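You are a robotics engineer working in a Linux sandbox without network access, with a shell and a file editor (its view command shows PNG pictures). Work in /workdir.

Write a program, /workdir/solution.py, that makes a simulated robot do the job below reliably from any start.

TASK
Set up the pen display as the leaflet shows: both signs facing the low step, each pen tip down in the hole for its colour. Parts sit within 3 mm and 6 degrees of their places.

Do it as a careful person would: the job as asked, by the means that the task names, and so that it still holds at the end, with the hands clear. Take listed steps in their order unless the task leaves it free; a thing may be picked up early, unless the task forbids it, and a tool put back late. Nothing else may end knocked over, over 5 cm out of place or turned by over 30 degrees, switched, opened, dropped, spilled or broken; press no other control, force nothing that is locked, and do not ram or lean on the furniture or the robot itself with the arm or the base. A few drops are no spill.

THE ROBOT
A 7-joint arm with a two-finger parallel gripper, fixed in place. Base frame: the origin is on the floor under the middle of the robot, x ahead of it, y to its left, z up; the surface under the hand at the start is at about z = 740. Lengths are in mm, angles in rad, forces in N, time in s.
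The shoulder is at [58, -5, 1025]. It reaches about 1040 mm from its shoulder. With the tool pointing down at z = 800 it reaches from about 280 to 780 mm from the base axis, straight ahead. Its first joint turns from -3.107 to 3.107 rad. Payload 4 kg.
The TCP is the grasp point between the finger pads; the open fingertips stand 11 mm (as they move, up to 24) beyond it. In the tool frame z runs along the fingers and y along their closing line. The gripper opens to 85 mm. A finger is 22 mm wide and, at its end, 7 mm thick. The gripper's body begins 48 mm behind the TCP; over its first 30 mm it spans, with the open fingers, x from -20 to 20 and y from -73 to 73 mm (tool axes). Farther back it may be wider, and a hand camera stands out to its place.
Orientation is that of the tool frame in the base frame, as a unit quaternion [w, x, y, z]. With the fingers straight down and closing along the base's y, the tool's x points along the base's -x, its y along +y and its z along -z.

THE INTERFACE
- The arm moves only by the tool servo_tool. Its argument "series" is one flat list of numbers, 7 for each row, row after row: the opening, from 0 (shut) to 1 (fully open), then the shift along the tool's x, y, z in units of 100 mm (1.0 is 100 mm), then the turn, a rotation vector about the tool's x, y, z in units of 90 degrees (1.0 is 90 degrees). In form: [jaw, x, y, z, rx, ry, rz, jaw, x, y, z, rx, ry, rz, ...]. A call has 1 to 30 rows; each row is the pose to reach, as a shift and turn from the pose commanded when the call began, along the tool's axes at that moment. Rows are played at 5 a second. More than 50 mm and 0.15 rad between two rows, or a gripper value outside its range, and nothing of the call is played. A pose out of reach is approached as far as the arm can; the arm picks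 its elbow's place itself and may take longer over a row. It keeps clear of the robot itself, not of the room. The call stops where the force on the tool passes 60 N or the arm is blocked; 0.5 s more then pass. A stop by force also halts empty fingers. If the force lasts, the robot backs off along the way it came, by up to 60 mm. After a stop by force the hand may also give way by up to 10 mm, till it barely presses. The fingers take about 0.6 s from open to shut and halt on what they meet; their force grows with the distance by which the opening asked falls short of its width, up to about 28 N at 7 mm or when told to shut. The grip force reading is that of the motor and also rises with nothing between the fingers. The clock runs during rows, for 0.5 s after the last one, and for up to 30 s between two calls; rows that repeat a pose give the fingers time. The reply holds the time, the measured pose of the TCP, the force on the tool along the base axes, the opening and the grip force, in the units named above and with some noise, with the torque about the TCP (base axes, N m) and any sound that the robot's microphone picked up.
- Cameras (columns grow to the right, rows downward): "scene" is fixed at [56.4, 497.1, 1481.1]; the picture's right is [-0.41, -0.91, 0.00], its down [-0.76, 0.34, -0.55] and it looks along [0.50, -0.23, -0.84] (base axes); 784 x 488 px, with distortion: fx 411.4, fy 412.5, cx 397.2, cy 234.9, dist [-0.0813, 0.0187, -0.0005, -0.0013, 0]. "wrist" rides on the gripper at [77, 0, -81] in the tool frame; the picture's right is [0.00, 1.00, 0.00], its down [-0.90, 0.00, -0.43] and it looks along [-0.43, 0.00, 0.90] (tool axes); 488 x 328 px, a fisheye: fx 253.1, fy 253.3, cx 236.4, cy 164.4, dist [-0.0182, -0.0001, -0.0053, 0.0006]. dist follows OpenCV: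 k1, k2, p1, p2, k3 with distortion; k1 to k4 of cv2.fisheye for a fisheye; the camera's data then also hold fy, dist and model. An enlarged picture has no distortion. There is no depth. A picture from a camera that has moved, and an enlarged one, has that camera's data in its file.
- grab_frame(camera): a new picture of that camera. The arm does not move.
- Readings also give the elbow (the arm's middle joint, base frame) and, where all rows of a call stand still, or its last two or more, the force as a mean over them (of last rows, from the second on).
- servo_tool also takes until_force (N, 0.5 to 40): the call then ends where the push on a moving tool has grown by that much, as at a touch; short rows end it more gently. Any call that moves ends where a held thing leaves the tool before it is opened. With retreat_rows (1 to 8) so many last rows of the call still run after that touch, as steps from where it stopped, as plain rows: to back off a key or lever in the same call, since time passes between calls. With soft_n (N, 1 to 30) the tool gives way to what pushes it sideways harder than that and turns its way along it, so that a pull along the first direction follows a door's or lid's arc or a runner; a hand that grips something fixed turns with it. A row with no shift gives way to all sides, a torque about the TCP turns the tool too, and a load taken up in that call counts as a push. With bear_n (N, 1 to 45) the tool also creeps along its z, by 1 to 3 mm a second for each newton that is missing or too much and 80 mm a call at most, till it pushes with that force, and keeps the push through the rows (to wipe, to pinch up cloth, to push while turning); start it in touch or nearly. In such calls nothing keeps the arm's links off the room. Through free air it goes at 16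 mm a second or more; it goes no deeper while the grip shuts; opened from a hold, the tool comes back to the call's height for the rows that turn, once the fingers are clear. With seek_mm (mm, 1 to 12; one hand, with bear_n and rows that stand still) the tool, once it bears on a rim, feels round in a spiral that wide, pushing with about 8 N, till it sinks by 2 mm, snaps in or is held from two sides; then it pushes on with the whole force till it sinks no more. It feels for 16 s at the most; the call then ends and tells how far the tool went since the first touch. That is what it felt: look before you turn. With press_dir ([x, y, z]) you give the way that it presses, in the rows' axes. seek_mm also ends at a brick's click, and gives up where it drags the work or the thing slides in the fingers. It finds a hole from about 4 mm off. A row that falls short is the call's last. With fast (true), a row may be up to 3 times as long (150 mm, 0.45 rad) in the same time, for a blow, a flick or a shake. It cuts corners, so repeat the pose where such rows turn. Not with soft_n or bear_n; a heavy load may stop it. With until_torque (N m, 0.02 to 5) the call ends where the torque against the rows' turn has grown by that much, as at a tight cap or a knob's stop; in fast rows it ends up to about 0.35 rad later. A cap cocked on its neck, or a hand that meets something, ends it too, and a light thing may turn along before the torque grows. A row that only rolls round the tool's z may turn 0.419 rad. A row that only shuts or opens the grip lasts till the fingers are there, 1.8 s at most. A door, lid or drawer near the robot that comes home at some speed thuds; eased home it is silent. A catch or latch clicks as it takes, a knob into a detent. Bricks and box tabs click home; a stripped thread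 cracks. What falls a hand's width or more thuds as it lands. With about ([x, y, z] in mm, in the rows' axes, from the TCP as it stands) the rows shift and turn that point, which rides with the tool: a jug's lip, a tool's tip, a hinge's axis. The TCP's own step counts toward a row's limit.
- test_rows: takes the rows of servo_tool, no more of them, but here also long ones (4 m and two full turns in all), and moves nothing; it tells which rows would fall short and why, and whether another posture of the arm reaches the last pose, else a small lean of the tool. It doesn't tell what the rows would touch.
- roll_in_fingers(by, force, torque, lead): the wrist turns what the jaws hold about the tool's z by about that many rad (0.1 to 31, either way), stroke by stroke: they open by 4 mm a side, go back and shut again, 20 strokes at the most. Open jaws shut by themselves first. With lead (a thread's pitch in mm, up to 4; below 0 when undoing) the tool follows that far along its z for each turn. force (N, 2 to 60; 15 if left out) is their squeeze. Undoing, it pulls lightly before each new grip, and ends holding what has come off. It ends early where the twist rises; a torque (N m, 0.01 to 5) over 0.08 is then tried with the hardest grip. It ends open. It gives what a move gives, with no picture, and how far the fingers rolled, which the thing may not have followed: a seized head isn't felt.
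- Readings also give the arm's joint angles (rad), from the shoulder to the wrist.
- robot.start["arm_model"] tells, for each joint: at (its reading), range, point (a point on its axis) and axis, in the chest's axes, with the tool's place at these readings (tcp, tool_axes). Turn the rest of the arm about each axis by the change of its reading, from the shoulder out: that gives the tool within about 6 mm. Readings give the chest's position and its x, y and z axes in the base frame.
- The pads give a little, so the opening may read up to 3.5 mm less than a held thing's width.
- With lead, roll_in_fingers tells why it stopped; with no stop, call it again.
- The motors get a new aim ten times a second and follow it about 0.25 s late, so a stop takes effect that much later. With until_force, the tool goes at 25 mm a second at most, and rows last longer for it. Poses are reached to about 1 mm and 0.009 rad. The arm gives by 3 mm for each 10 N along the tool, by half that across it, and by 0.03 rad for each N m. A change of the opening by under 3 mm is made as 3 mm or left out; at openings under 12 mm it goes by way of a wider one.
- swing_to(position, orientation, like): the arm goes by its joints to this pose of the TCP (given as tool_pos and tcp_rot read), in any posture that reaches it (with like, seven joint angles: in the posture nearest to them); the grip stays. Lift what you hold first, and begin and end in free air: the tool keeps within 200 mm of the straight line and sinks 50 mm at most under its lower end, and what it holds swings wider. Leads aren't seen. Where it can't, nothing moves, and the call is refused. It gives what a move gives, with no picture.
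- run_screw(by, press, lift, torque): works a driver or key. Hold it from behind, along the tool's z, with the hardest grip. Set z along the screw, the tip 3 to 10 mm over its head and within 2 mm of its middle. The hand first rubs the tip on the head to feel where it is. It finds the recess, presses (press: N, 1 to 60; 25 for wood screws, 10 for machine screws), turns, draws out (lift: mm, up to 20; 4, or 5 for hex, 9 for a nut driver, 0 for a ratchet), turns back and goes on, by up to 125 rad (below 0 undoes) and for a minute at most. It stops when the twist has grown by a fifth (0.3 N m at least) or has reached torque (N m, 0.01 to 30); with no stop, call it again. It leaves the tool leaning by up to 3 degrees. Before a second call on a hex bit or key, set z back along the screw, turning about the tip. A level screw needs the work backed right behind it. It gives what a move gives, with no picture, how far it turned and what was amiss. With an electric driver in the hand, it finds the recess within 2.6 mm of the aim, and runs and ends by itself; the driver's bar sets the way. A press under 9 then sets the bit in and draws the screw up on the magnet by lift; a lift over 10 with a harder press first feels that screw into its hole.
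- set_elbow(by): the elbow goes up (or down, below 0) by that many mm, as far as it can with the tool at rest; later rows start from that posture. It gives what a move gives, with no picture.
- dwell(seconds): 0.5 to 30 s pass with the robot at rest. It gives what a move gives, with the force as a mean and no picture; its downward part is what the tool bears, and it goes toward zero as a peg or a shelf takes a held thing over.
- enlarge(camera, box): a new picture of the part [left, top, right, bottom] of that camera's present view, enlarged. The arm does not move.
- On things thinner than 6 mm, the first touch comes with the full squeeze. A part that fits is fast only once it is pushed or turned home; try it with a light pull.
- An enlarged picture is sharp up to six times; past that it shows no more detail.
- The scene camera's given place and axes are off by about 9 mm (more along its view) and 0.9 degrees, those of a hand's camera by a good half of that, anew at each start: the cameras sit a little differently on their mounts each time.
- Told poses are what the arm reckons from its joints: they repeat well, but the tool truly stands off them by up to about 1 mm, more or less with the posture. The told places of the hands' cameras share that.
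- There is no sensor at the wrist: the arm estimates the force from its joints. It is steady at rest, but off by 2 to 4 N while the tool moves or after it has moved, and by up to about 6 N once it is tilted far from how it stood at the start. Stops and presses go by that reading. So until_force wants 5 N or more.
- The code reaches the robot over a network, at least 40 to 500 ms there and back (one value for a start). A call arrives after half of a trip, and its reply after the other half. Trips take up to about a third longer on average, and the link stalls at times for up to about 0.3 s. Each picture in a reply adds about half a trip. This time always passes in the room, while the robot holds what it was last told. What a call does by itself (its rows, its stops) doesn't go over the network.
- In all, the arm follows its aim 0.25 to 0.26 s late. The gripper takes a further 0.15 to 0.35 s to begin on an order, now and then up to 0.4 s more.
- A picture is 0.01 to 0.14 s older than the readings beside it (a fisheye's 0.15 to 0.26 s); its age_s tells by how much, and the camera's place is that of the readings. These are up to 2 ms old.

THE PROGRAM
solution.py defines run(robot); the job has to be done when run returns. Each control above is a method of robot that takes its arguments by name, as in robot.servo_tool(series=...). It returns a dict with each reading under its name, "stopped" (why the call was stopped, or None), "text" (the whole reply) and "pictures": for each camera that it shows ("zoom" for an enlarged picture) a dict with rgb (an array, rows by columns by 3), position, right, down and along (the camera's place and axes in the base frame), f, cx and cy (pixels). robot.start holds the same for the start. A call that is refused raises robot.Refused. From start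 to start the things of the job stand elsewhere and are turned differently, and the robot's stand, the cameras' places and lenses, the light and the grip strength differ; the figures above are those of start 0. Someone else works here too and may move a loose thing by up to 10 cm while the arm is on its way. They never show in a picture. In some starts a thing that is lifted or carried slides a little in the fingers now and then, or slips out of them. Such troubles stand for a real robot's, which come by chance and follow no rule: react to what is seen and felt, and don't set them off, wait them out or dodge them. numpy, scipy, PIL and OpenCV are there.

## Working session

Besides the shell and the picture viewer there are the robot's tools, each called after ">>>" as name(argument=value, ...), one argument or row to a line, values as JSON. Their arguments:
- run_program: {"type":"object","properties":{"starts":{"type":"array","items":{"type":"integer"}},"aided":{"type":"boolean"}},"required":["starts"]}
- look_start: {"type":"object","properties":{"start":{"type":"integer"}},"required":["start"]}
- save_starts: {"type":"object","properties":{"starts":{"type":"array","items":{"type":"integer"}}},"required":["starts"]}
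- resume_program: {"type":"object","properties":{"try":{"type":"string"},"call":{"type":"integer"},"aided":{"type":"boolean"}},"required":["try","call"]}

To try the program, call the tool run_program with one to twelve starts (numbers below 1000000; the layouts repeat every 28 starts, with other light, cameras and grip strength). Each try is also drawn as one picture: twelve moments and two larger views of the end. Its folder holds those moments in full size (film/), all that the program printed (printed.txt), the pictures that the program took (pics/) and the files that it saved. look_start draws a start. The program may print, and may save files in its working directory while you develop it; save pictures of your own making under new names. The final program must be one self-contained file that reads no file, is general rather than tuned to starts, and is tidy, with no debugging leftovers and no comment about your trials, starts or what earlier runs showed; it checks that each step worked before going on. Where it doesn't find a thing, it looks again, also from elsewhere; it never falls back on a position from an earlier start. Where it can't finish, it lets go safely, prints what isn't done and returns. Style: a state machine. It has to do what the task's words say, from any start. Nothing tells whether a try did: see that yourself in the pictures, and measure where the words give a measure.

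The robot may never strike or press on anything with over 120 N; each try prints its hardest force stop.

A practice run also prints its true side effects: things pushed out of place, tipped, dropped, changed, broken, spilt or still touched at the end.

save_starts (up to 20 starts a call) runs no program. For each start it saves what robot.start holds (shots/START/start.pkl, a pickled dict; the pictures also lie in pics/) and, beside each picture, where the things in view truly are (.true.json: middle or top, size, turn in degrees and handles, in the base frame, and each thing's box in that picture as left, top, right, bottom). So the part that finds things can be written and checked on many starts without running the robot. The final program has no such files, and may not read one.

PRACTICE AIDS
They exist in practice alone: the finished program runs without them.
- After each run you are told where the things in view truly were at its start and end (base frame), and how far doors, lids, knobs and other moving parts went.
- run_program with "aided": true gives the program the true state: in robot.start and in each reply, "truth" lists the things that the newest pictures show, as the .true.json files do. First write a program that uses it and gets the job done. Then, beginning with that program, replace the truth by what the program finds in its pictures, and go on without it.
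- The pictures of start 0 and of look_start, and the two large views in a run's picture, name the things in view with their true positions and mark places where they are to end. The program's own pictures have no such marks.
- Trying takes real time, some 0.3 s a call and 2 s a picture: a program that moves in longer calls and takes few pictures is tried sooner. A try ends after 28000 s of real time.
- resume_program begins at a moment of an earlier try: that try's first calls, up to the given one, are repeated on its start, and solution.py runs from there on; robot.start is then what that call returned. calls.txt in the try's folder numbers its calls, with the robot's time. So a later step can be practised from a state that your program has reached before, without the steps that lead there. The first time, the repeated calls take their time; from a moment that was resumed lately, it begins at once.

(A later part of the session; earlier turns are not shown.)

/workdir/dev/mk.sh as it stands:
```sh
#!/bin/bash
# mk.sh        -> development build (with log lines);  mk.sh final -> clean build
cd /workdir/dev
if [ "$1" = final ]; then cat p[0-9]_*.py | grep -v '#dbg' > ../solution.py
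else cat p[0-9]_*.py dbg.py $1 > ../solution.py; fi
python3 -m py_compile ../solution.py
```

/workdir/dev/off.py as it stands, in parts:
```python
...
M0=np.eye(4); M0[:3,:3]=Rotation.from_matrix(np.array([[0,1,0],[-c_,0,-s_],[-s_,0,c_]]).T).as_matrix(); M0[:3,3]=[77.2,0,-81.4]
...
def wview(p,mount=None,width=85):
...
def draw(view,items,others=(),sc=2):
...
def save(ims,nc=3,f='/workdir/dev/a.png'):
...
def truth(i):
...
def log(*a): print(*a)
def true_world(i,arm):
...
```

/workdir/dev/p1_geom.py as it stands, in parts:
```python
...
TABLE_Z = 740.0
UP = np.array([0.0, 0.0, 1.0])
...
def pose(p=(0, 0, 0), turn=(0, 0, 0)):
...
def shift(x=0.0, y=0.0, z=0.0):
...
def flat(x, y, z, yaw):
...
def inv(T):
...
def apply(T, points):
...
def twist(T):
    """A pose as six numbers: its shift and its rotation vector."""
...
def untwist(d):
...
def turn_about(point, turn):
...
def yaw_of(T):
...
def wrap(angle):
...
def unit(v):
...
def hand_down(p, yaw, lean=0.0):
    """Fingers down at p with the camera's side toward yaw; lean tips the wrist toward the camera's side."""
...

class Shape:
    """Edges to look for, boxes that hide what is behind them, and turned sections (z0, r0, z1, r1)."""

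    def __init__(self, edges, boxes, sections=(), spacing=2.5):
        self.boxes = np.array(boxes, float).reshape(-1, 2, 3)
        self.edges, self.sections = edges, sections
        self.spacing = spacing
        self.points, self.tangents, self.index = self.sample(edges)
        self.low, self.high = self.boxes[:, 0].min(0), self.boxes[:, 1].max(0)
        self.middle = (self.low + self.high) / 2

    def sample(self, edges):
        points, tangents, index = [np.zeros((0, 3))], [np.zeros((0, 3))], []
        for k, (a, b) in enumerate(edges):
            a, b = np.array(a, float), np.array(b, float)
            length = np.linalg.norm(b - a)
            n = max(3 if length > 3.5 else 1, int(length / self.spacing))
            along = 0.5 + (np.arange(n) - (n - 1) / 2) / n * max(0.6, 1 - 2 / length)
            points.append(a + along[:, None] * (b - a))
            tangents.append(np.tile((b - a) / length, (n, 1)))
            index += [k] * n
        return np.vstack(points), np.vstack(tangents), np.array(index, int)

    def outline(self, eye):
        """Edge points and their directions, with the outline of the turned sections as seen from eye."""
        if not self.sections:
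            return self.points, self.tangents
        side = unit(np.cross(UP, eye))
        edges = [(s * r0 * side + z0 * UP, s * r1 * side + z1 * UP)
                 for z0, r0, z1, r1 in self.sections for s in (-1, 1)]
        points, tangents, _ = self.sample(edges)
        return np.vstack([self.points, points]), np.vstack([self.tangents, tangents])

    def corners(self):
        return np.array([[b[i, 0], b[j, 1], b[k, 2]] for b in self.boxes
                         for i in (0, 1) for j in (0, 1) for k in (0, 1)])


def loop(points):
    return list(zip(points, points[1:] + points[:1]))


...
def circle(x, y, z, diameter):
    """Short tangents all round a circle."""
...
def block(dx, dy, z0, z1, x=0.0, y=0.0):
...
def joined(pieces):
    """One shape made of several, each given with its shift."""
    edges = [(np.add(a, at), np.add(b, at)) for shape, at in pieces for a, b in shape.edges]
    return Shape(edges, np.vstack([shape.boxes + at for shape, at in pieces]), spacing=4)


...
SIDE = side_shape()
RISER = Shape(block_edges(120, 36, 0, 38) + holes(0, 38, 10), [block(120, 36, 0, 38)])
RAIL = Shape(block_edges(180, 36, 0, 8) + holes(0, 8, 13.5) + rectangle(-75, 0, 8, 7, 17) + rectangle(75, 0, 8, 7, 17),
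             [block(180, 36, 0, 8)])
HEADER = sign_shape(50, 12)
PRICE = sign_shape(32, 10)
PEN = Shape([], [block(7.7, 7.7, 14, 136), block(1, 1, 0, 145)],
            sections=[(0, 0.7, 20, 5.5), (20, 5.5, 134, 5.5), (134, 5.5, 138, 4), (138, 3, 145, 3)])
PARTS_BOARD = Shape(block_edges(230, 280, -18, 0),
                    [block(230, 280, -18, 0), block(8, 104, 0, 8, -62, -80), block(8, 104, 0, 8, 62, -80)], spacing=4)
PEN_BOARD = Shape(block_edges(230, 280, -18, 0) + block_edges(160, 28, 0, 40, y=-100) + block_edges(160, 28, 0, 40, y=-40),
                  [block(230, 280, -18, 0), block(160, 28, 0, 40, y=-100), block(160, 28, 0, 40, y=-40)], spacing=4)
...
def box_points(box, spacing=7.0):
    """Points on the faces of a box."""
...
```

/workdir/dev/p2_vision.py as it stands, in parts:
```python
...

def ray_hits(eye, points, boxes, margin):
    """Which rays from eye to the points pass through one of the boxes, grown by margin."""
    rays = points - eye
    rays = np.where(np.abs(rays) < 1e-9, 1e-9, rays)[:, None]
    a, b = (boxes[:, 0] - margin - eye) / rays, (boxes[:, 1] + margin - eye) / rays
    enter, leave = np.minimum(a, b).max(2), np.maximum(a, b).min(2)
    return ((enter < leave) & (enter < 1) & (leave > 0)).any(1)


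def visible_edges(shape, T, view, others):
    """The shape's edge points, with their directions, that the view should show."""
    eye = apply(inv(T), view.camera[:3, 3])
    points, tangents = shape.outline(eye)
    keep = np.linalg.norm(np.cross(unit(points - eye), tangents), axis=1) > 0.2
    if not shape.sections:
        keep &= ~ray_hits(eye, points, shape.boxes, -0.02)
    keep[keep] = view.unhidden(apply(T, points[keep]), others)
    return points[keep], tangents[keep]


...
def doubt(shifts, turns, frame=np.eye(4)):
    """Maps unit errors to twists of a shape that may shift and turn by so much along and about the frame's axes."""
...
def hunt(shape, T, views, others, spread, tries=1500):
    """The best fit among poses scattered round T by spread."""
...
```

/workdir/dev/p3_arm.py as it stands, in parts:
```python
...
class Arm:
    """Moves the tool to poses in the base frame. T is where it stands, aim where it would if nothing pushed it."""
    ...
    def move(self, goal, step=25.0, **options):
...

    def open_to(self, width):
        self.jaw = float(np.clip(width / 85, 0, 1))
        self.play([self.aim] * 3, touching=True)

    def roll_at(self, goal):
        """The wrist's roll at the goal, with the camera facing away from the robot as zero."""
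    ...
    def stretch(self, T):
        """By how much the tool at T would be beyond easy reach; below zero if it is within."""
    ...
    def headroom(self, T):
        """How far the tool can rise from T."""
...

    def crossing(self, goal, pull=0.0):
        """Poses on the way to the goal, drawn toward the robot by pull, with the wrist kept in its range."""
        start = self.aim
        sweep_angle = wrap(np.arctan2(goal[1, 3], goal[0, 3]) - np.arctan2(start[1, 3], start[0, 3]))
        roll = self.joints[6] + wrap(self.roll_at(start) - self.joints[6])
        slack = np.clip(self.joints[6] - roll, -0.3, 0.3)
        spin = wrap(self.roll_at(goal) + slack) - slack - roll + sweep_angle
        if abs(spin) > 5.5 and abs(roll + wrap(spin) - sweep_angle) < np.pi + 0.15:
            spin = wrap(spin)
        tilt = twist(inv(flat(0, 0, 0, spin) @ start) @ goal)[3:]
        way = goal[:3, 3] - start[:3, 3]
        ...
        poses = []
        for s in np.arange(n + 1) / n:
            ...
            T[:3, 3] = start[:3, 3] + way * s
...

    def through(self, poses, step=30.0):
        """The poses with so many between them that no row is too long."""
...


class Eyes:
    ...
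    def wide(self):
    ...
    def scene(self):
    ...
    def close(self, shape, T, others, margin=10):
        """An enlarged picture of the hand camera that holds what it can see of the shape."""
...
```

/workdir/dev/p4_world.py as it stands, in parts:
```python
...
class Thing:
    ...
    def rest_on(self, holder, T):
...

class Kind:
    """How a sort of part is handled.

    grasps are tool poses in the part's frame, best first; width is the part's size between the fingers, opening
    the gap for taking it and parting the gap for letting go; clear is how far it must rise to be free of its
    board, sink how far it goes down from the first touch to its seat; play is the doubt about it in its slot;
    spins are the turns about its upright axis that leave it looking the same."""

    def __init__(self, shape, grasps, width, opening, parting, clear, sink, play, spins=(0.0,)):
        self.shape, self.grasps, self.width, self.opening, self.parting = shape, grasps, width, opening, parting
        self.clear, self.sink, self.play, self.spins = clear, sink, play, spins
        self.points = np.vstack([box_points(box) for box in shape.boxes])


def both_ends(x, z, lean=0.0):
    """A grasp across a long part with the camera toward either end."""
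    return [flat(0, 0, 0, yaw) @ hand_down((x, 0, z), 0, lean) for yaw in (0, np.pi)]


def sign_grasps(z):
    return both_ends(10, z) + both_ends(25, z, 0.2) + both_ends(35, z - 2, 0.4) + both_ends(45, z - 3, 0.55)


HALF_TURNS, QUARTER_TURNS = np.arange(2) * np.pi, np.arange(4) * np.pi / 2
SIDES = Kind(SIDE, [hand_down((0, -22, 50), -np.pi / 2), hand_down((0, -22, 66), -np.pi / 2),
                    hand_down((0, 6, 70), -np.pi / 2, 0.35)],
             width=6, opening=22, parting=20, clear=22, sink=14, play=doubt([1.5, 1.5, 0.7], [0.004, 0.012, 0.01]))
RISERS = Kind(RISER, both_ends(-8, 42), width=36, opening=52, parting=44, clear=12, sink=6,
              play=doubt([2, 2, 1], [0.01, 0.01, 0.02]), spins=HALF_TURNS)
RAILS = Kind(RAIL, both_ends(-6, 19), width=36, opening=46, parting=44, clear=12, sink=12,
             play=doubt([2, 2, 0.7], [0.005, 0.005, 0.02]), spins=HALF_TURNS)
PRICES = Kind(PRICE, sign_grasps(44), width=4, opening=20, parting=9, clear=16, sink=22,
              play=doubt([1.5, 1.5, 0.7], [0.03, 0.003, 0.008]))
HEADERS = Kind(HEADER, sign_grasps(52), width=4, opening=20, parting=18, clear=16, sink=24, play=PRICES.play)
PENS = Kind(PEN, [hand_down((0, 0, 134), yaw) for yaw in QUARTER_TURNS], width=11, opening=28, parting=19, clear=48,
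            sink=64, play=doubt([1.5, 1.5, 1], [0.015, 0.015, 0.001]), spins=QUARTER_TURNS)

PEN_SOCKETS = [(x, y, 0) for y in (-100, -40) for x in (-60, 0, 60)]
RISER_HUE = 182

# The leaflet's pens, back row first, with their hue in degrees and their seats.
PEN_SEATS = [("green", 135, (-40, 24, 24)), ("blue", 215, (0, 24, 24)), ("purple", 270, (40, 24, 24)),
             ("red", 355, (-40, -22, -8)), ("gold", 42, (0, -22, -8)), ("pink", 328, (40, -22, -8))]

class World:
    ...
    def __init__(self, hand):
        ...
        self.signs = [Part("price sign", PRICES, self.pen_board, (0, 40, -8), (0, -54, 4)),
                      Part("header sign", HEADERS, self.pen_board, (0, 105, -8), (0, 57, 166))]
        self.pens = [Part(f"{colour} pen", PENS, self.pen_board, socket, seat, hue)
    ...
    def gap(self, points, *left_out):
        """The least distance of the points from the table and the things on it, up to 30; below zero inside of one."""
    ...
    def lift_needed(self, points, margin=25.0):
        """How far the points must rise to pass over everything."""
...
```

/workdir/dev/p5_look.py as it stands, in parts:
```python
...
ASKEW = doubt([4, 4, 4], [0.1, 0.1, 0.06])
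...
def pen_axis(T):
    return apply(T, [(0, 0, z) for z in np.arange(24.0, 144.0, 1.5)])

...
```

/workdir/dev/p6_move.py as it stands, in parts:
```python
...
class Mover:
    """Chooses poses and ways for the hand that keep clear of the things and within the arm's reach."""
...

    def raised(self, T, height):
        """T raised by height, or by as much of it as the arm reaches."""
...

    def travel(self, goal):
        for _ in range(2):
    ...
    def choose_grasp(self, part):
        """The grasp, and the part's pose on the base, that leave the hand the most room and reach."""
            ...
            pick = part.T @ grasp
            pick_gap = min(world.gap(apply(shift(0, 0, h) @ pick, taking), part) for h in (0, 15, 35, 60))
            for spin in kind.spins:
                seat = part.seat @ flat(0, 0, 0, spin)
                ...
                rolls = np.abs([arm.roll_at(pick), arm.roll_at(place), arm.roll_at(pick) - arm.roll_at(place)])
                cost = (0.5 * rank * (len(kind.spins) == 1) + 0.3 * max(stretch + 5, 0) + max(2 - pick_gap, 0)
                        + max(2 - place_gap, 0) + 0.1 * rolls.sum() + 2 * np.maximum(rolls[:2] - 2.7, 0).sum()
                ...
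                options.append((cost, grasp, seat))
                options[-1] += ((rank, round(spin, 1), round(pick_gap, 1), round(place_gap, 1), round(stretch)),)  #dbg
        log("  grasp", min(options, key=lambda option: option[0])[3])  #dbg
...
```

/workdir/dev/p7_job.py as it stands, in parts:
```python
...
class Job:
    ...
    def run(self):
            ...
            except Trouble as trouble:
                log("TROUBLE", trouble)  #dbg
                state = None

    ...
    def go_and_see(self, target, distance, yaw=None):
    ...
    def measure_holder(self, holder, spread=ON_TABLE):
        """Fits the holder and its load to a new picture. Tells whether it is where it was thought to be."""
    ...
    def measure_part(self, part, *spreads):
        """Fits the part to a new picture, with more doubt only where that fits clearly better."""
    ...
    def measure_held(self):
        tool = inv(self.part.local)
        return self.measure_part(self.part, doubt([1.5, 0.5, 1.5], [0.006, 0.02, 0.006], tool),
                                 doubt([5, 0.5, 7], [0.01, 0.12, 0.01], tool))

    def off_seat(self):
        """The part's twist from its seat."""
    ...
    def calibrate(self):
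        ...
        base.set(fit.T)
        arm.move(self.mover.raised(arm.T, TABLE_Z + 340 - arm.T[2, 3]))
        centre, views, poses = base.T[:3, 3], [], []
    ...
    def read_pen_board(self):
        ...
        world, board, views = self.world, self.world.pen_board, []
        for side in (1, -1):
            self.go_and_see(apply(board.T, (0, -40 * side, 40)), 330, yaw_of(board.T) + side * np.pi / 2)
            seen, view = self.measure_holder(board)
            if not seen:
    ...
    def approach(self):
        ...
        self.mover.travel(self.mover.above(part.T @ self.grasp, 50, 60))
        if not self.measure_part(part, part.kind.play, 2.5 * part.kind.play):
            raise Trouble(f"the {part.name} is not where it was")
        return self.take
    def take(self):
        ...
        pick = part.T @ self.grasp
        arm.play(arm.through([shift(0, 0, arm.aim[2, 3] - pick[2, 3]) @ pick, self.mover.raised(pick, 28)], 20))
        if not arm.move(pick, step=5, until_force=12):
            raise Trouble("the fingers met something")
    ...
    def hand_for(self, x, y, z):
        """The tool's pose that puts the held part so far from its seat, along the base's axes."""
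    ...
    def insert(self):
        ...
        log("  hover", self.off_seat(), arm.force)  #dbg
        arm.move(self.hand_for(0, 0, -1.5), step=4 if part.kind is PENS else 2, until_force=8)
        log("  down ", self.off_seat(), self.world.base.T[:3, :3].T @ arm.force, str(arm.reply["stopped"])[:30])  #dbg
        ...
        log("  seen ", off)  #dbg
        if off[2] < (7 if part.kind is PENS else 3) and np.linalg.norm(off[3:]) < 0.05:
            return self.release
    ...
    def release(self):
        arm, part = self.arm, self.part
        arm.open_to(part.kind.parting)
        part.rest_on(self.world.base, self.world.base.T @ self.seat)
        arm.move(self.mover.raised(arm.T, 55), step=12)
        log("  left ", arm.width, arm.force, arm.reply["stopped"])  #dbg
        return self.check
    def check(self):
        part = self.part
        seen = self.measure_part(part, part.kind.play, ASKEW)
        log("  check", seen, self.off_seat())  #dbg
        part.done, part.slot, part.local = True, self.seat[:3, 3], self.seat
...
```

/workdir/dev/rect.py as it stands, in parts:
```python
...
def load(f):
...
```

```bash
cd /workdir/runs/012_start0; sed -n '/insert price/,/approach header/p' log.txt | cut -c1-140; ls pics | grep png | tail -42 | tr '\n' ' '
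```

```text
[266] insert price sign
  part [-0.186  0.298 -0.053  0.001  0.001 -0.   ] 0.98 65
  holder base [ 0.359  0.007  0.057 -0.     0.001  0.001] 0.84 453
  hover [-0.104 -0.517 24.233 -0.    -0.001 -0.003] [ 0.1 -0.6  1.2]
  down  [-0.388 -0.523  9.877  0.001  0.003  0.003] [-0.658 -2.745  2.1  ] stopped in row 10: the force o
  part [ 0.151  0.053 -0.063  0.    -0.    -0.001] 1.0 66
  seen  [-0.237 -0.47   9.814  0.001  0.002  0.002]
[273] insert price sign
  part [-0.049  0.004  0.057  0.     0.     0.001] 0.97 64
  holder base [-0.176  0.044  0.141 -0.     0.    -0.001] 0.86 472
  hover [-0.432  0.341 24.704 -0.002  0.    -0.004] [-0.4 -1.2  0.1]
  down  [ 0.132 -0.062  9.071  0.004 -0.003 -0.   ] [-0.492 -1.907 -1.3  ] stopped in row 11: the force o
  part [-0.183 -0.192 -0.044 -0.     0.001 -0.001] 1.0 66
  seen  [-0.052 -0.254  9.025  0.004 -0.003 -0.002]
[281] insert price sign
  part [ 0.138  0.235  0.099  0.    -0.001 -0.   ] 1.0 66
  holder base [ 0.126  0.099 -0.031 -0.     0.    -0.   ] 0.88 484
  hover [-0.339  0.283 24.933  0.002 -0.006  0.004] [-1.  -0.9  0.7]
  down  [ 0.349 -0.042  9.671 -0.    -0.002  0.   ] [ 0.082  0.115 -0.6  ] stopped in row 12: the force o
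  part [ 0.09  -0.271 -0.119 -0.     0.001 -0.   ] 1.0 66
  seen  [ 0.44  -0.313  9.552 -0.    -0.001 -0.   ]
[289] insert price sign
  part [ 0.237  0.202  0.019  0.    -0.001  0.   ] 1.0 66
  holder base [ 0.241 -0.242 -0.292  0.001 -0.    -0.001] 0.93 507
  hover [ 0.348  0.127 24.64  -0.004 -0.005  0.001] [ 0.  -0.8  1. ]
  down  [ 0.528  0.069  0.78   0.012 -0.001  0.001] [ 0.432 -3.172  7.4  ] None
  part [-0.302  0.078  0.015  0.     0.001 -0.   ] 1.0 66
  seen  [ 0.226  0.147  0.796  0.012 -0.     0.001]
[295] release price sign
  left  10.0 [-0.3 -1.9  0.3] None
[300] check price sign
  part [-0.16   0.832  0.029  0.004 -0.     0.   ] 0.93 169
  check True [-0.16   0.832  0.029  0.004 -0.     0.   ]
[300] choose price sign
[300] approach header sign
155_zoom.png 156_zoom.png 160_zoom.png 162_zoom.png 163_zoom.png 166_zoom.png 168_zoom.png 169_zoom.png 173_zoom.png 176_zoom.png 178_zoom.png 186_zoom.png 187_zoom.png 190_zoom.png 194_zoom.png 197_zoom.png 205_zoom.png 206_zoom.png 209_zoom.png 212_zoom.png 214_zoom.png 221_zoom.png 222_zoom.png 225_zoom.png 227_zoom.png 228_zoom.png 232_zoom.png 234_zoom.png 235_zoom.png 238_zoom.png 240_zoom.png 241_zoom.png 244_zoom.png 246_zoom.png 247_zoom.png 250_zoom.png 253_zoom.png 254_zoom.png 257_zoom.png 259_zoom.png 260_zoom.png 263_zoom.png 
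```

```bash
cd /workdir/runs/012_start0/pics; python3 /workdir/dev/cat.py /workdir/dev/a.png 3 1 197_zoom.png 205_zoom.png 214_zoom.png 221_zoom.png 222_zoom.png 160_zoom.png
```

```text
(no output)
```

View /workdir/dev/a.png

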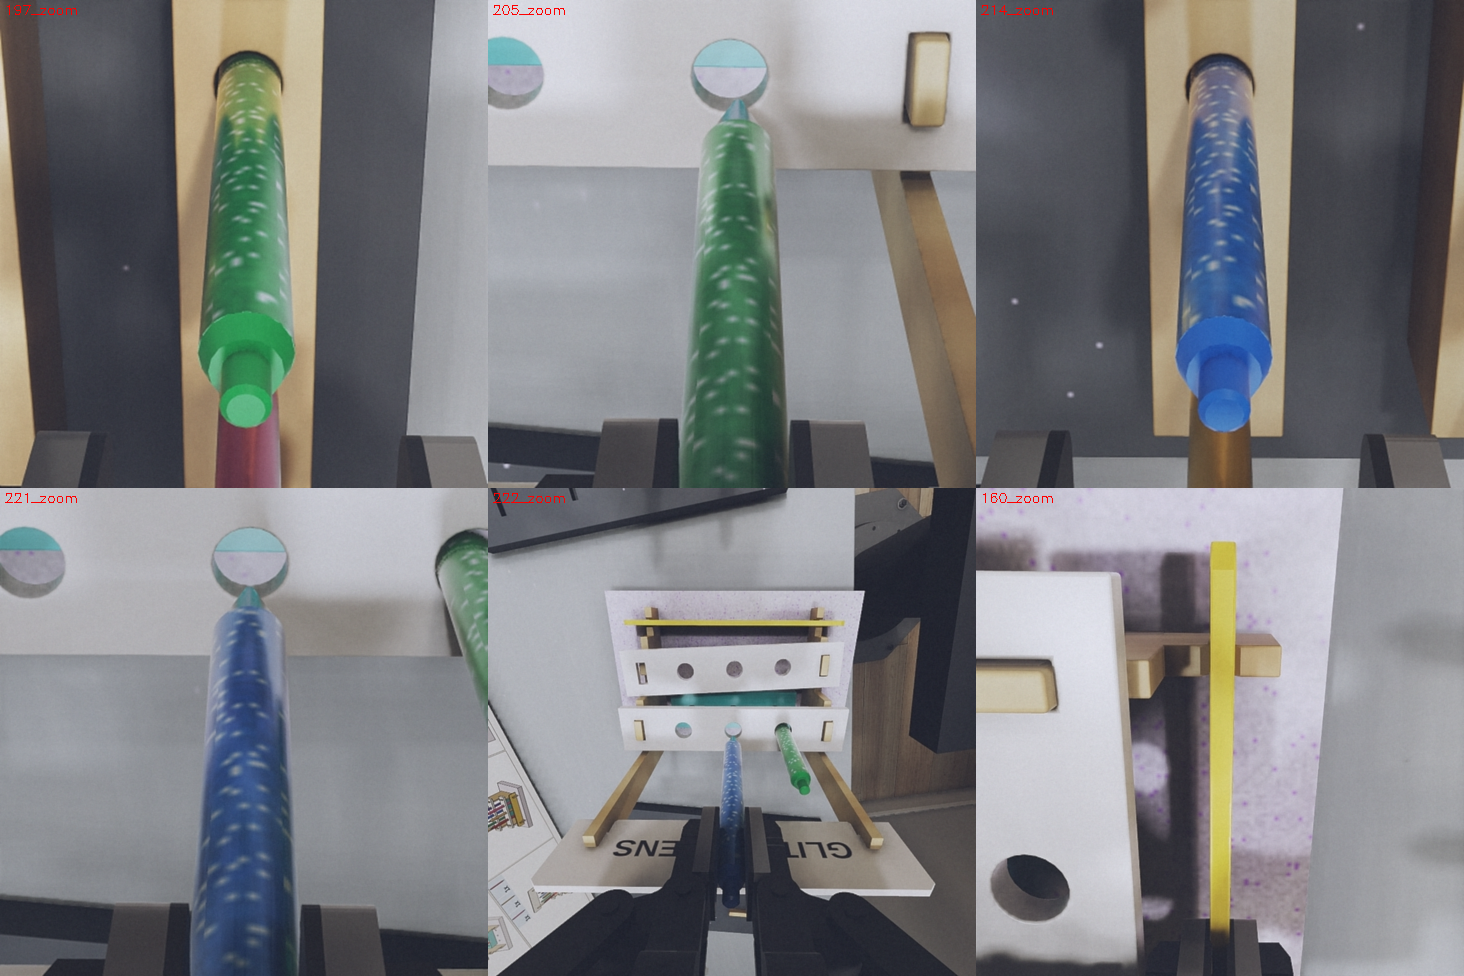

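```bash
cd /workdir/dev; python3 - <<'E'
s=open('p1_geom.py').read()
old=s[s.index('class Shape:'):s.index('    def corners(self):')]
new='''class Shape:
    """Edges to look for and boxes that hide what is behind them."""

    def __init__(self, edges, boxes, spacing=2.5):
        self.boxes = np.array(boxes, float).reshape(-1, 2, 3)
        self.edges, self.spacing = edges, spacing
        self.points, self.tangents = self.sample(edges)
        self.low, self.high = self.boxes[:, 0].min(0), self.boxes[:, 1].max(0)
        self.middle = (self.low + self.high) / 2

    def sample(self, edges):
        points, tangents = [np.zeros((0, 3))], [np.zeros((0, 3))]
        for a, b in np.array(edges, float):
            length = np.linalg.norm(b - a)
            n = max(3 if length > 3.5 else 1, int(length / self.spacing))
            along = 0.5 + (np.arange(n) - (n - 1) / 2) / n * max(0.6, 1 - 2 / length)
            points.append(a + along[:, None] * (b - a))
            tangents.append(np.tile((b - a) / length, (n, 1)))
        return np.vstack(points), np.vstack(tangents)

    def outline(self, eye):
        """The edge points, with their directions, that the shape itself does not hide from the eye."""
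        keep = ~ray_hits(eye, self.points, self.boxes, -0.02)
        return self.points[keep], self.tangents[keep]

'''
s=s.replace(old,new)
s=s.replace('''def loop(points):''','''class Turned(Shape):
    """A round shape with a profile of (height, radius); its edges are rings and the outline of its flanks."""

    def __init__(self, profile, rings, boxes):
        self.profile = np.array(profile, float)
        super().__init__([edge for z, r in self.profile[rings] for edge in circle(0, 0, z, 2 * r)], boxes, spacing=4)

    def outline(self, eye):
        flanks, bearing, distance = [], np.arctan2(eye[1], eye[0]), np.hypot(eye[0], eye[1]) + 1e-6
        for (z0, r0), (z1, r1) in zip(self.profile, self.profile[1:]):
            cosine = (r0 + (r1 - r0) / (z1 - z0) * (eye[2] - z0)) / distance
            if abs(cosine) < 1 and z1 - z0 > 4:
                for angle in bearing + np.arccos(cosine) * np.array([-1, 1]):
                    out = np.array([np.cos(angle), np.sin(angle), 0])
                    flanks.append((r0 * out + z0 * UP, r1 * out + z1 * UP))
        points, tangents = (np.vstack(pair) for pair in zip((self.points, self.tangents), self.sample(flanks)))
        ray = points[:, None] + np.geomspace(0.4, 60, 14)[:, None] * unit(eye - points)[:, None]
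        radius = np.interp(ray[..., 2], *self.profile.T, left=0, right=0)
        keep = (np.hypot(ray[..., 0], ray[..., 1]) > radius - 0.03).all(1)
        return points[keep], tangents[keep]


def ray_hits(eye, points, boxes, margin):
    """Which rays from eye to the points pass through one of the boxes, grown by margin."""
    rays = points - eye
    rays = np.where(np.abs(rays) < 1e-9, 1e-9, rays)[:, None]
    a, b = (boxes[:, 0] - margin - eye) / rays, (boxes[:, 1] + margin - eye) / rays
    enter, leave = np.minimum(a, b).max(2), np.maximum(a, b).min(2)
    return ((enter < leave) & (enter < 1) & (leave > 0)).any(1)


def loop(points):''')
old=s[s.index('PEN = Shape('):s.index('PARTS_BOARD = ')]
s=s.replace(old,'''PEN = Turned([(0, 0.7), (20, 5.5), (134, 5.5), (137, 4), (137.1, 2.8), (144, 2.8), (145, 2)], [0, 1, 2, 5],
             [block(7.7, 7.7, 14, 136), block(1, 1, 0, 145)])
''')
s=s.replace('''    """One shape made of several, each given with its shift."""
    edges = [(np.add(a, at), np.add(b, at)) for shape, at in pieces for a, b in shape.edges]''','''    """One shape made of several, each given with its shift. Pens only hide things in it."""
    edges = [(np.add(a, at), np.add(b, at)) for shape, at in pieces if shape is not PEN for a, b in shape.edges]''')
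open('p1_geom.py','w').write(s)
s=open('p2_vision.py').read()
old=s[s.index('def ray_hits('):s.index('def visible_edges(')]
s=s.replace(old,'')
s=s.replace('''    if not shape.sections:
        keep &= ~ray_hits(eye, points, shape.boxes, -0.02)
''','')
open('p2_vision.py','w').write(s)
E
cat >> off.py <<'E'
def run_mount(run):
    for l in open(f'/workdir/runs/{run}/log.txt'):
        if 'residual' in l:
            d=np.array(l[l.rindex('[')+1:l.rindex(']')].split(),float)
            b=np.array(l[l.index('[')+1:l.index(']')].split(),float)
            st=json.load(open(f'/workdir/runs/{run}/pics/000_wrist.json'))
            return M0@untwist(d),untwist(b)
E
cat > t.py <<'E'
from off import *
run='012_start0'; M,B=run_mount(run)
ims=[]
for n,w,mode in ((197,28,'pick'),(214,28,'pick'),(205,11,'held'),(221,11,'held')):
    v=wview(f'/workdir/runs/{run}/pics/{n}_zoom.png',M,w)
    PB=flat(464.5,-179.8,758,-1.572)
    if mode=='pick':
        T=PB@shift(*{197:(60,-100,0),214:(0,-40,0)}[n]); sp=doubt([1.5,1.5,1],[.015,.015,.001]); O=[(PEN_BOARD.boxes,PB,-.3)]
    else:
        T=v.carrier@inv(hand_down((0,0,134),0)); sp=doubt([1.5,.5,1.5],[.006,.02,.006],hand_down((0,0,134),0)); O=[]
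    f=hunt(PEN,T,[v],O,sp); print(n,twist(inv(T)@f.T),f.share,f.count)
    im=draw(v,[(PEN,f.T)],O,sc=2); ims.append(im[:,300:680])
save(ims,4)
E
python3 t.py
```

```text
197 [ 0.245  0.497 -0.076  0.004  0.003  0.   ] 0.5061728395061729 41
214 [ 0.791  0.345 -0.051  0.005  0.009 -0.   ] 0.4691358024691358 38
205 [-0.013 -0.068  0.03  -0.001  0.     0.   ] 0.6166666666666667 37
221 [-5.278  0.472  0.433  0.002  0.029 -0.   ] 0.46551724137931033 27
```

View /workdir/dev/a.png

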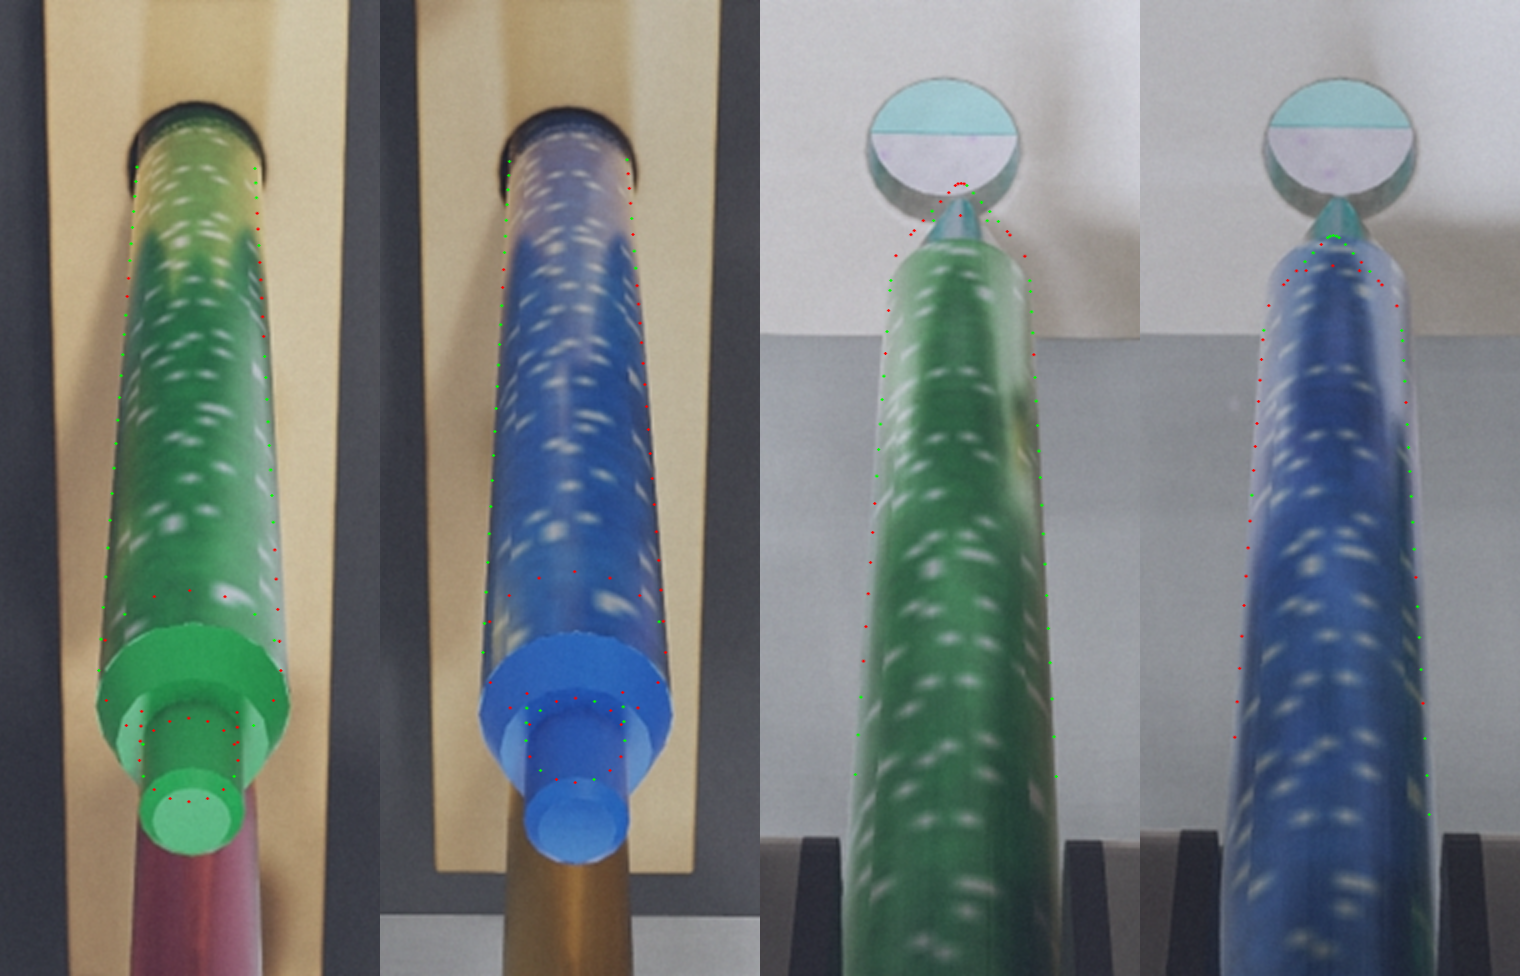

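```bash
cd /workdir/dev; cat > t.py <<'E'
from off import *
class R: pass
for i in (1,2,13,14,23):
    r=R(); r.start=pickle.load(open(f'/workdir/shots/{i}/start.pkl','rb'))
    A=Arm(r); W=true_world(i,A)
    print(i,'span',A.span,A.shoulder,A.wrist,'base',twist(W.base.T)[[0,1,5]],'pen',twist(W.pen_board.T)[[0,1,5]],'parts',twist(W.parts_board.T)[[0,1,5]], [t['name'] for t in truth(i) if 'board' in t['name'] or 'header' in t['name']])
    for p,opts in ((W.signs[1],[(hand_down((x,0,z),0,l),(x,l,z)) for x in range(-60,61,15) for l in np.arange(-.6,.61,.1) for z in (58,)]),
                   (W.parts[1],[(hand_down((0,y,z),-np.pi/2,l),(y,l,z)) for y,z in ((-22,50),(-54,24)) for l in np.arange(0,.61,.06)])):
        res=[]
        for g,tag in opts:
            a=A.stretch(shift(0,0,10)@p.T@g); b=A.stretch(W.base.T@shift(0,0,p.kind.sink+4)@p.seat@g)
            res.append((round(max(a,b)),round(a),round(b),np.round(tag,2).tolist()))
        print('  ',p.name,sorted(res)[:4])
E
python3 t.py; python3 - <<'E'
import pickle
s=pickle.load(open('/workdir/shots/1/start.pkl','rb'))
print(s['arm_model'])
E
```

```text
1 span 725.1369908082225 [  59.8    0.  1024.8] [   0.     0.  -309.5] base [508.   450.    -2.67] pen [690.741 237.97   -0.733] parts [297.   609.    -0.89] ['header sign', 'stand parts board']
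   header sign [(21, 21, 21, [45.0, -0.4, 58.0]), (26, 22, 26, [15.0, -0.3, 58.0]), (26, 26, 8, [60.0, -0.4, 58.0]), (27, 27, 13, [30.0, -0.3, 58.0])]
   right side [(-90, -100, -90, [-54.0, 0.3, 24.0]), (-87, -101, -87, [-22.0, 0.42, 50.0]), (-87, -87, -95, [-22.0, 0.36, 50.0]), (-86, -86, -99, [-54.0, 0.24, 24.0])]
2 span 725.2085194313569 [  59.9    0.  1024.9] [   0.     0.  -309.5] base [332.    449.      2.321] pen [587.    270.     -0.855] parts [184.344 702.35   -0.925] ['header sign', 'pen and sign board']
   header sign [(-44, -44, -214, [30.0, -0.6, 58.0]), (-43, -43, -213, [0.0, -0.6, 58.0]), (-43, -43, -213, [15.0, -0.6, 58.0]), (-43, -43, -213, [45.0, -0.6, 58.0])]
   right side [(-19, -26, -19, [-54.0, 0.36, 24.0]), (-16, -26, -16, [-22.0, 0.48, 50.0]), (-15, -15, -35, [-54.0, 0.3, 24.0]), (-15, -15, -31, [-22.0, 0.42, 50.0])]
13 span 725.280143657692 [  60.     0.1 1024.9] [   0.     0.  -309.5] base [458.    382.      1.309] pen [682.   207.    -0.82] parts [272.574 601.167  -0.768] ['header sign', 'pen and sign board']
   header sign [(-22, -22, -314, [-60.0, -0.6, 58.0]), (-21, -21, -305, [-45.0, -0.6, 58.0]), (-19, -19, -296, [-30.0, -0.6, 58.0]), (-18, -18, -289, [-60.0, -0.5, 58.0])]
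   right side [(-64, -64, -65, [-54.0, 0.06, 24.0]), (-59, -65, -59, [-22.0, 0.18, 50.0]), (-55, -80, -55, [-54.0, 0.12, 24.0]), (-50, -81, -50, [-22.0, 0.24, 50.0])]
14 span 725.2733296379012 [  60.     0.  1024.9] [   0.     0.  -309.5] base [454.    455.     -2.217] pen [628.754 226.754  -0.785] parts [226.074 683.667  -0.768] ['header sign']
   header sign [(-20, -20, -24, [60.0, -0.3, 58.0]), (-19, -19, -21, [30.0, -0.2, 58.0]), (-18, -18, -20, [0.0, -0.1, 58.0]), (-17, -17, -21, [-60.0, 0.1, 58.0])]
   right side [(-114, -114, -166, [-54.0, 0.6, 24.0]), (-102, -102, -170, [-54.0, 0.54, 24.0]), (-90, -90, -174, [-54.0, 0.48, 24.0]), (-89, -89, -174, [-22.0, 0.6, 50.0])]
23 span 725.2526207438043 [  60.     0.  1024.8] [   0.     0.  -309.5] base [432.    329.     -2.304] pen [661.    192.     -0.855] parts [248.119 541.882  -0.82 ] ['header sign', 'pen and sign board']
   header sign [(-31, -31, -32, [30.0, -0.6, 58.0]), (-29, -29, -46, [45.0, -0.6, 58.0]), (-28, -28, -36, [15.0, -0.5, 58.0]), (-27, -27, -29, [-15.0, -0.4, 58.0])]
   right side [(-246, -246, -271, [-54.0, 0.6, 24.0]), (-235, -235, -276, [-54.0, 0.54, 24.0]), (-222, -222, -280, [-54.0, 0.48, 24.0]), (-222, -222, -279, [-22.0, 0.6, 50.0])]
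{'at': [1.3357, 0.32376, 0.02339, 1.46538, -0.0075, 1.35246, 1.83015], 'range': [[-3.05433, 3.05433], [-2.19911, 2.19911], [-3.05433, 3.05433], [0.03491, 2.53073], [-3.05433, 3.05433], [-2.04204, 2.04204], [-3.05433, 3.05433]], 'point': [[60.0, 0.0, -128.4], [65.2, -1.3, 0.0], [87.0, 62.4, 199.4], [96.4, 129.1, 398.8], [142.4, 327.4, 353.7], [168.7, 427.4, 330.7], [168.5, 427.5, 163.3]], 'axis': [[0.0, 0.0, 1.0], [-0.9725, 0.2329, 0.0], [-0.0741, -0.3094, -0.948], [-0.9671, 0.2544, -0.0075], [-0.25, -0.9437, 0.2165], [-0.9667, 0.256, -0.0001], [-0.0001, 0.0, 1.0]], 'slides': [False, False, False, False, False, False, False], 'tcp': [168.6, 427.5, 21.2], 'tool_axes': [[-1.0, -0.0005, -0.0001], [-0.0005, 1.0, 0.0], [0.0001, 0.0, -1.0]]}
```

```bash
cd /workdir/dev; python3 - <<'E'
s=open('p3_arm.py').read()
old=s[s.index('    def crossing('):s.index('    def through(')]
new='''    def reachable(self, T, pivot=None):
        """T, tipped toward the robot about the pivot or the TCP by as much as it takes to reach it."""
        pivot = T[:3, 3] if pivot is None else pivot
        axis = unit(np.cross(pivot - self.shoulder, UP))
        tipped = (turn_about(pivot, axis * lean) @ T for lean in np.arange(0, 1.0, 0.02))
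        return next((E for E in tipped if self.stretch(E) <= 0), T)

    def crossing(self, start, goal):
        """Poses on a way between two poses that keeps off the robot's stand and the wrist within its range."""
        sweep_angle = wrap(np.arctan2(goal[1, 3], goal[0, 3]) - np.arctan2(start[1, 3], start[0, 3]))
        roll = self.joints[6] + wrap(self.roll_at(start) - self.joints[6])
        slack = np.clip(self.joints[6] - roll, -0.3, 0.3)
        spin = wrap(self.roll_at(goal) + slack) - slack - roll + sweep_angle
        if abs(spin) > 5.5 and abs(roll + wrap(spin) - sweep_angle) < np.pi + 0.15:
            spin = wrap(spin)
        tilt = twist(inv(flat(0, 0, 0, spin) @ start) @ goal)[3:]
        way = goal[:3, 3] - start[:3, 3]
        n = int(max(2, np.ceil(np.linalg.norm(way) / 29), np.ceil((abs(spin) + np.linalg.norm(tilt)) / 0.13)))
        least = min(300, *(np.linalg.norm(E[:2, 3] - self.shoulder[:2]) for E in (start, goal)))
        poses = []
        for s in np.arange(n + 1) / n:
            T = flat(0, 0, 0, spin * s) @ start @ pose(turn=tilt * s)
            T[:3, 3] = start[:3, 3] + way * s
            out = T[:2, 3] - self.shoulder[:2]
            T[:2, 3] = self.shoulder[:2] + unit(out) * max(np.linalg.norm(out), least)
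            poses.append(T)
        return poses

'''
s=s.replace(old,new)
open('p3_arm.py','w').write(s)

s=open('p6_move.py').read()
old=s[s.index('    def raised('):s.index('    def travel(')]
new='''    def rising(self, T, height):
        """The way up from T: straight as far as the arm reaches, then tipping."""
        return [T, shift(0, 0, np.clip(self.arm.headroom(T), 0, max(height, 0))) @ T,
                self.arm.reachable(shift(0, 0, max(height, 0)) @ T)]

    def above(self, T, least, margin):
        """T raised until the hand is over all that stands within margin of it."""
        return self.rising(T, max(least, self.world.lift_needed(apply(T, self.body()), margin)))[-1]

    def vantage(self, target, yaw, distance):
        """A pose from which the hand camera has the target in the clear part of its picture."""
        target, body = np.asarray(target, float), self.body()
        for far in distance + 30 * np.arange(8):
            T = self.arm.reachable(hand_down(target + (far - 81) * UP, yaw) @ shift(0.27 * far - 77), target)
            if self.world.gap(apply(T, body)) > 20:
                break
        return T

    def way_to(self, goal):
        """Poses on the way to the goal: straight if that is free, else over the things between."""
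        arm, world, body = self.arm, self.world, self.body()
        path = arm.crossing(arm.aim, goal)
        if all(world.gap(apply(T, body)) >= 30 and arm.stretch(T) < 2 for T in path):
            return path
        level = max(T[2, 3] + max(world.lift_needed(apply(T, body)), 0) for T in path)
        for height in level + np.array([0, 20, 40, 70]):
            across = [arm.reachable(shift(0, 0, height - T[2, 3]) @ T) for T in path]
            if all(world.gap(apply(T, body)) >= 14 for T in across):
                break
        log("  way", round(min(world.gap(apply(T, body)) for T in across), 1), "level", round(height))  #dbg
        return self.rising(arm.aim, height - arm.aim[2, 3]) + across + self.rising(goal, height - goal[2, 3])[::-1]

'''
s=s.replace(old,new)
s=s.replace('''            pick_gap = min(world.gap(apply(shift(0, 0, h) @ pick, taking), part) for h in (0, 15, 35, 60))
''','''            if options and rank * kind.rank_cost > min(option[0] for option in options) + 3:
                break
            pick_gap = min(world.gap(apply(pick @ shift(0, 0, -h), taking), part) for h in (0, 15, 35, 60))
''')
s=s.replace("0.5 * rank * (len(kind.spins) == 1)","rank * kind.rank_cost")
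s=s.replace("((rank, round(spin, 1), round(pick_gap, 1), round(place_gap, 1), round(stretch)),)","(np.array([rank, spin, pick_gap, place_gap, stretch]).round(1),)")
open('p6_move.py','w').write(s)

s=open('p4_world.py').read()
old=s[s.index('class Kind:'):s.index('PEN_SOCKETS =')]
new='''class Kind:
    """How a sort of part is handled.

    grasps are tool poses in the part's frame, best first; width is the part's size between the fingers, opening
    the gap for taking it and parting the gap for letting go; clear is how far it must rise to be free of its
    board, sink how far it goes down from the first touch to its seat, and drop how far over its seat the hand
    aims to leave it; play is the doubt about it in its slot; spins are the turns about its upright axis that
    leave it looking the same."""

    def __init__(self, shape, grasps, width, opening, parting, clear, sink, play, drop=-1.5, spins=(0.0,)):
        self.shape, self.grasps, self.width, self.opening, self.parting = shape, grasps, width, opening, parting
        self.clear, self.sink, self.play, self.drop, self.spins = clear, sink, play, drop, spins
        self.rank_cost = 0.0 if len(spins) > 1 else 6.0 / len(grasps)
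        self.points = np.vstack([box_points(box) for box in shape.boxes])


def both_ends(x, z, lean=0.0):
    """A grasp across a long part with the camera toward either end."""
    return [flat(0, 0, 0, yaw) @ hand_down((x, 0, z), 0, lean) for yaw in (0, np.pi)]


def sign_grasps(z):
    choices = [(x, lean) for x in (10, 35, 60) for lean in (0, 0.2, -0.2, 0.4, -0.4, 0.6, -0.6)]
    return [grasp for x, lean in sorted(choices, key=lambda c: c[0] / 100 + abs(c[1])) for grasp in both_ends(x, z, lean)]


HALF_TURNS, QUARTER_TURNS = np.arange(2) * np.pi, np.arange(4) * np.pi / 2
SIDES = Kind(SIDE, [hand_down((0, -22, z), -np.pi / 2, lean) for lean in (0, 0.12, 0.24, 0.36, 0.48) for z in (50, 64)],
             width=6, opening=22, parting=20, clear=22, sink=14, play=doubt([1.5, 1.5, 0.7], [0.004, 0.012, 0.01]))
RISERS = Kind(RISER, both_ends(-8, 42), width=36, opening=52, parting=44, clear=12, sink=6,
              play=doubt([2, 2, 1], [0.01, 0.01, 0.02]), spins=HALF_TURNS)
RAILS = Kind(RAIL, both_ends(-6, 19), width=36, opening=46, parting=44, clear=12, sink=12,
             play=doubt([2, 2, 0.7], [0.005, 0.005, 0.02]), spins=HALF_TURNS)
PRICES = Kind(PRICE, sign_grasps(45.5), width=4, opening=20, parting=8, clear=16, sink=22, drop=5.5,
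              play=doubt([1.5, 1.5, 0.7], [0.03, 0.003, 0.008]))
HEADERS = Kind(HEADER, sign_grasps(50), width=4, opening=20, parting=18, clear=16, sink=26, play=PRICES.play)
PENS = Kind(PEN, [hand_down((0, 0, 134), yaw) for yaw in QUARTER_TURNS], width=11, opening=28, parting=19, clear=48,
            sink=63, drop=2.0, play=doubt([1.5, 1.5, 1], [0.015, 0.015, 0.001]), spins=QUARTER_TURNS)

'''
s=s.replace(old,new)
s=s.replace("(0, 57, 166)","(0, 57, 164)").replace("24, 24))","24, 25.5))").replace("-22, -8))","-22, -6.5))")
open('p4_world.py','w').write(s)

s=open('p7_job.py').read()
s=s.replace("arm.move(self.mover.raised(arm.T, TABLE_Z + 340 - arm.T[2, 3]))","arm.play(arm.through(self.mover.rising(arm.T, TABLE_Z + 340 - arm.T[2, 3])))")
s=s.replace('''        for side in (1, -1):
            self.go_and_see(apply(board.T, (0, -40 * side, 40)), 330, yaw_of(board.T) + side * np.pi / 2)
''','''        for side, y in ((1, 90), (-1, -20)):
            self.go_and_see(apply(board.T, (0, y, 20)), 340, yaw_of(board.T) + side * np.pi / 2)
''')
s=s.replace('''        if not self.measure_part(part, part.kind.play, 2.5 * part.kind.play):
''','''        if part.kind is PENS:
            self.eyes.close(part.shape, part.T, [], 18)
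            self.measure_holder(part.holder)
        elif not self.measure_part(part, part.kind.play, 2.5 * part.kind.play):
''')
s=s.replace('''        arm.play(arm.through([shift(0, 0, arm.aim[2, 3] - pick[2, 3]) @ pick, self.mover.raised(pick, 28)], 20))
''','''        before = pick @ shift(0, 0, -30)
        arm.play(arm.through(self.mover.rising(before, arm.aim[2, 3] - before[2, 3])[::-1], 20))
''')
s=s.replace('''        tool = inv(self.part.local)
''','''        tool = inv(self.part.local)
        if self.part.kind is PENS:
            self.eyes.close(PEN, self.part.T, [], 25)
            return True
''')
s=s.replace("arm.move(self.hand_for(0, 0, -1.5), step=4","arm.move(self.hand_for(0, 0, part.kind.drop), step=4")
s=s.replace("if off[2] < (7 if part.kind is PENS else 3) and","if off[2] < max(part.kind.drop, 0) + 3 and")
s=s.replace('''        arm.open_to(part.kind.parting)
        part.rest_on(self.world.base, self.world.base.T @ self.seat)
        arm.move(self.mover.raised(arm.T, 55), step=12)
''','''        base, way = self.world.base.T, []
        if part.kind is PRICES:
            arm.aim = shift(*-0.8 * base[:3, 1]) @ arm.aim
            way = [turn_about(apply(arm.aim, (0, 0, 20)), 0.22 * base[:3, 0]) @ arm.aim]
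        arm.open_to(part.kind.parting)
        part.rest_on(self.world.base, base @ self.seat)
        back = (way[0] if way else arm.aim) @ shift(0, 0, -30)
        arm.play(arm.through(way + self.mover.rising(back, 30), 10) + [self.mover.rising(back, 30)[-1]])
''')
s=s.replace('''        seen = self.measure_part(part, part.kind.play, ASKEW)
''','''        seen = self.measure_part(part, part.kind.play, ASKEW) if part.kind is not PENS else self.eyes.close(PEN, part.T, [], 25)
''').replace('log("  check", seen,','log("  check", seen is not False,')
s=s.replace('''                log("TROUBLE", trouble)  #dbg
''','''                log("TROUBLE", trouble, self.part and self.part.name, self.arm.reply["t"], self.arm.width, self.arm.reply["stopped"])  #dbg
                self.eyes.wide(), self.eyes.scene()  #dbg
''')
open('p7_job.py','w').write(s)

s=open('p3_arm.py').read()
s=s.replace('''    def open_to(self, width):
        self.jaw = float(np.clip(width / 85, 0, 1))
        self.play([self.aim] * 3, touching=True)
''','''    def open_to(self, width, goal=None):
        self.jaw = float(np.clip(width / 85, 0, 1))
        self.play([self.aim if goal is None else goal] * 3, touching=True)
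''')
open('p3_arm.py','w').write(s)
s=open('p7_job.py').read()
old=s[s.index('        base, way = self.world.base.T, []'):s.index('        log("  left ')]
new='''        base, back = self.world.base.T, arm.aim
        if part.kind is PRICES:
            arm.open_to(part.kind.parting, shift(*-0.8 * base[:3, 1]) @ arm.aim)
            back = turn_about(apply(arm.aim, (0, 0, 20)), 0.22 * base[:3, 0]) @ arm.aim
        else:
            arm.open_to(part.kind.parting)
        part.rest_on(self.world.base, base @ self.seat)
        way = self.mover.rising(back @ shift(0, 0, -30), 30)
        arm.play(arm.through([back] + way + way[-1:], 10))
'''
s=s.replace(old,new)
open('p7_job.py','w').write(s)
s=open('p5_look.py').read()
s=s.replace("np.arange(24.0, 144.0, 1.5)","np.arange(122.0, 145.0, 0.5)")
open('p5_look.py','w').write(s)
E
cat > plan_test.py <<'E'
from off import *
import off
class R:
    pass
for i in range(28):
    r=R(); r.start=pickle.load(open(f'/workdir/shots/{i}/start.pkl','rb'))
    A=Arm(r); W=true_world(i,A)
    M=Mover(A,W); notes=[]
    out=[]
    off.log=lambda *a: out.append(a)
    def go(goal,tag):
        out.clear(); p=A.through(M.way_to(goal)); b=M.body()
        g=min(W.gap(apply(T,b)) for T in p); st=max(A.stretch(T) for T in p)
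        g0=min(W.gap(apply(T,b)) for T in (p[0],p[-1]))
        if g<min(8,g0-1) or st>3: notes.append(f'{tag} gap {g:.0f} st {st:.0f}')
        A.T=A.aim=goal; A.joints[6]=A.roll_at(goal)
    t0=time.time()
    for p in W.parts:
        g,s=M.choose_grasp(p); info=out[-1][1]
        if info[0]>1 and p.kind is not PENS or info[2]<1 or (info[3]<1 and p.kind is not PRICES) or info[4]>-5: notes.append(f'{p.name} {info}')
        A.width=p.kind.opening
        go(M.above(p.T@g,50,60),p.name+' appr')
        A.T=A.aim=p.T@g; p.rest_on(A,p.T); A.width=p.kind.width; A.T=A.aim=shift(0,0,p.kind.clear)@A.T
        go(W.base.T@shift(0,-8*(p.kind is RAILS),p.kind.sink+8)@s@inv(p.local),p.name+' carry')
        A.T=A.aim=W.base.T@s@g; p.rest_on(W.base,p.T); A.T=A.aim=M.rising(A.T@shift(0,0,-30),30)[-1]
    if notes: print(i,round(time.time()-t0),notes)
E
python3 plan_test.py; ./mk.sh; grep -n "raised" p*.py
```

```text
1 6 ['left side [ 0.   0.  15.  26.2 -1.7]', 'right side [  2.    0.   25.2  25.1 -25.5]', 'header sign [ 3.   0.  16.5 30.  24.1]', 'header sign carry gap 8 st 24', 'green pen [ 1.   3.1 11.3  3.  -2.4]', 'red pen [ 1.   3.1 11.3 17.  -1.6]']
2 7 ['left side [ 2.   0.  15.  25.1 -6. ]', 'right side [ 6.   0.  24.  23.9 -2.2]']
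10 7 ['right side [  2.    0.   25.2  25.1 -10.2]']
13 6 ['header sign [ 9.   0.  15.8 30.  -5.9]']
14 6 ['left side [  2.    0.   15.   25.1 -16.3]', 'right side [ 4.   0.  24.4 24.3 -5.9]']
15 7 ['right side [  4.    0.   24.4  24.3 -20. ]']
23 5 ['header sign [  3.    0.   16.5  30.  -11.7]']
p6_move.py:21:        """T raised until the hand is over all that stands within margin of it."""
```

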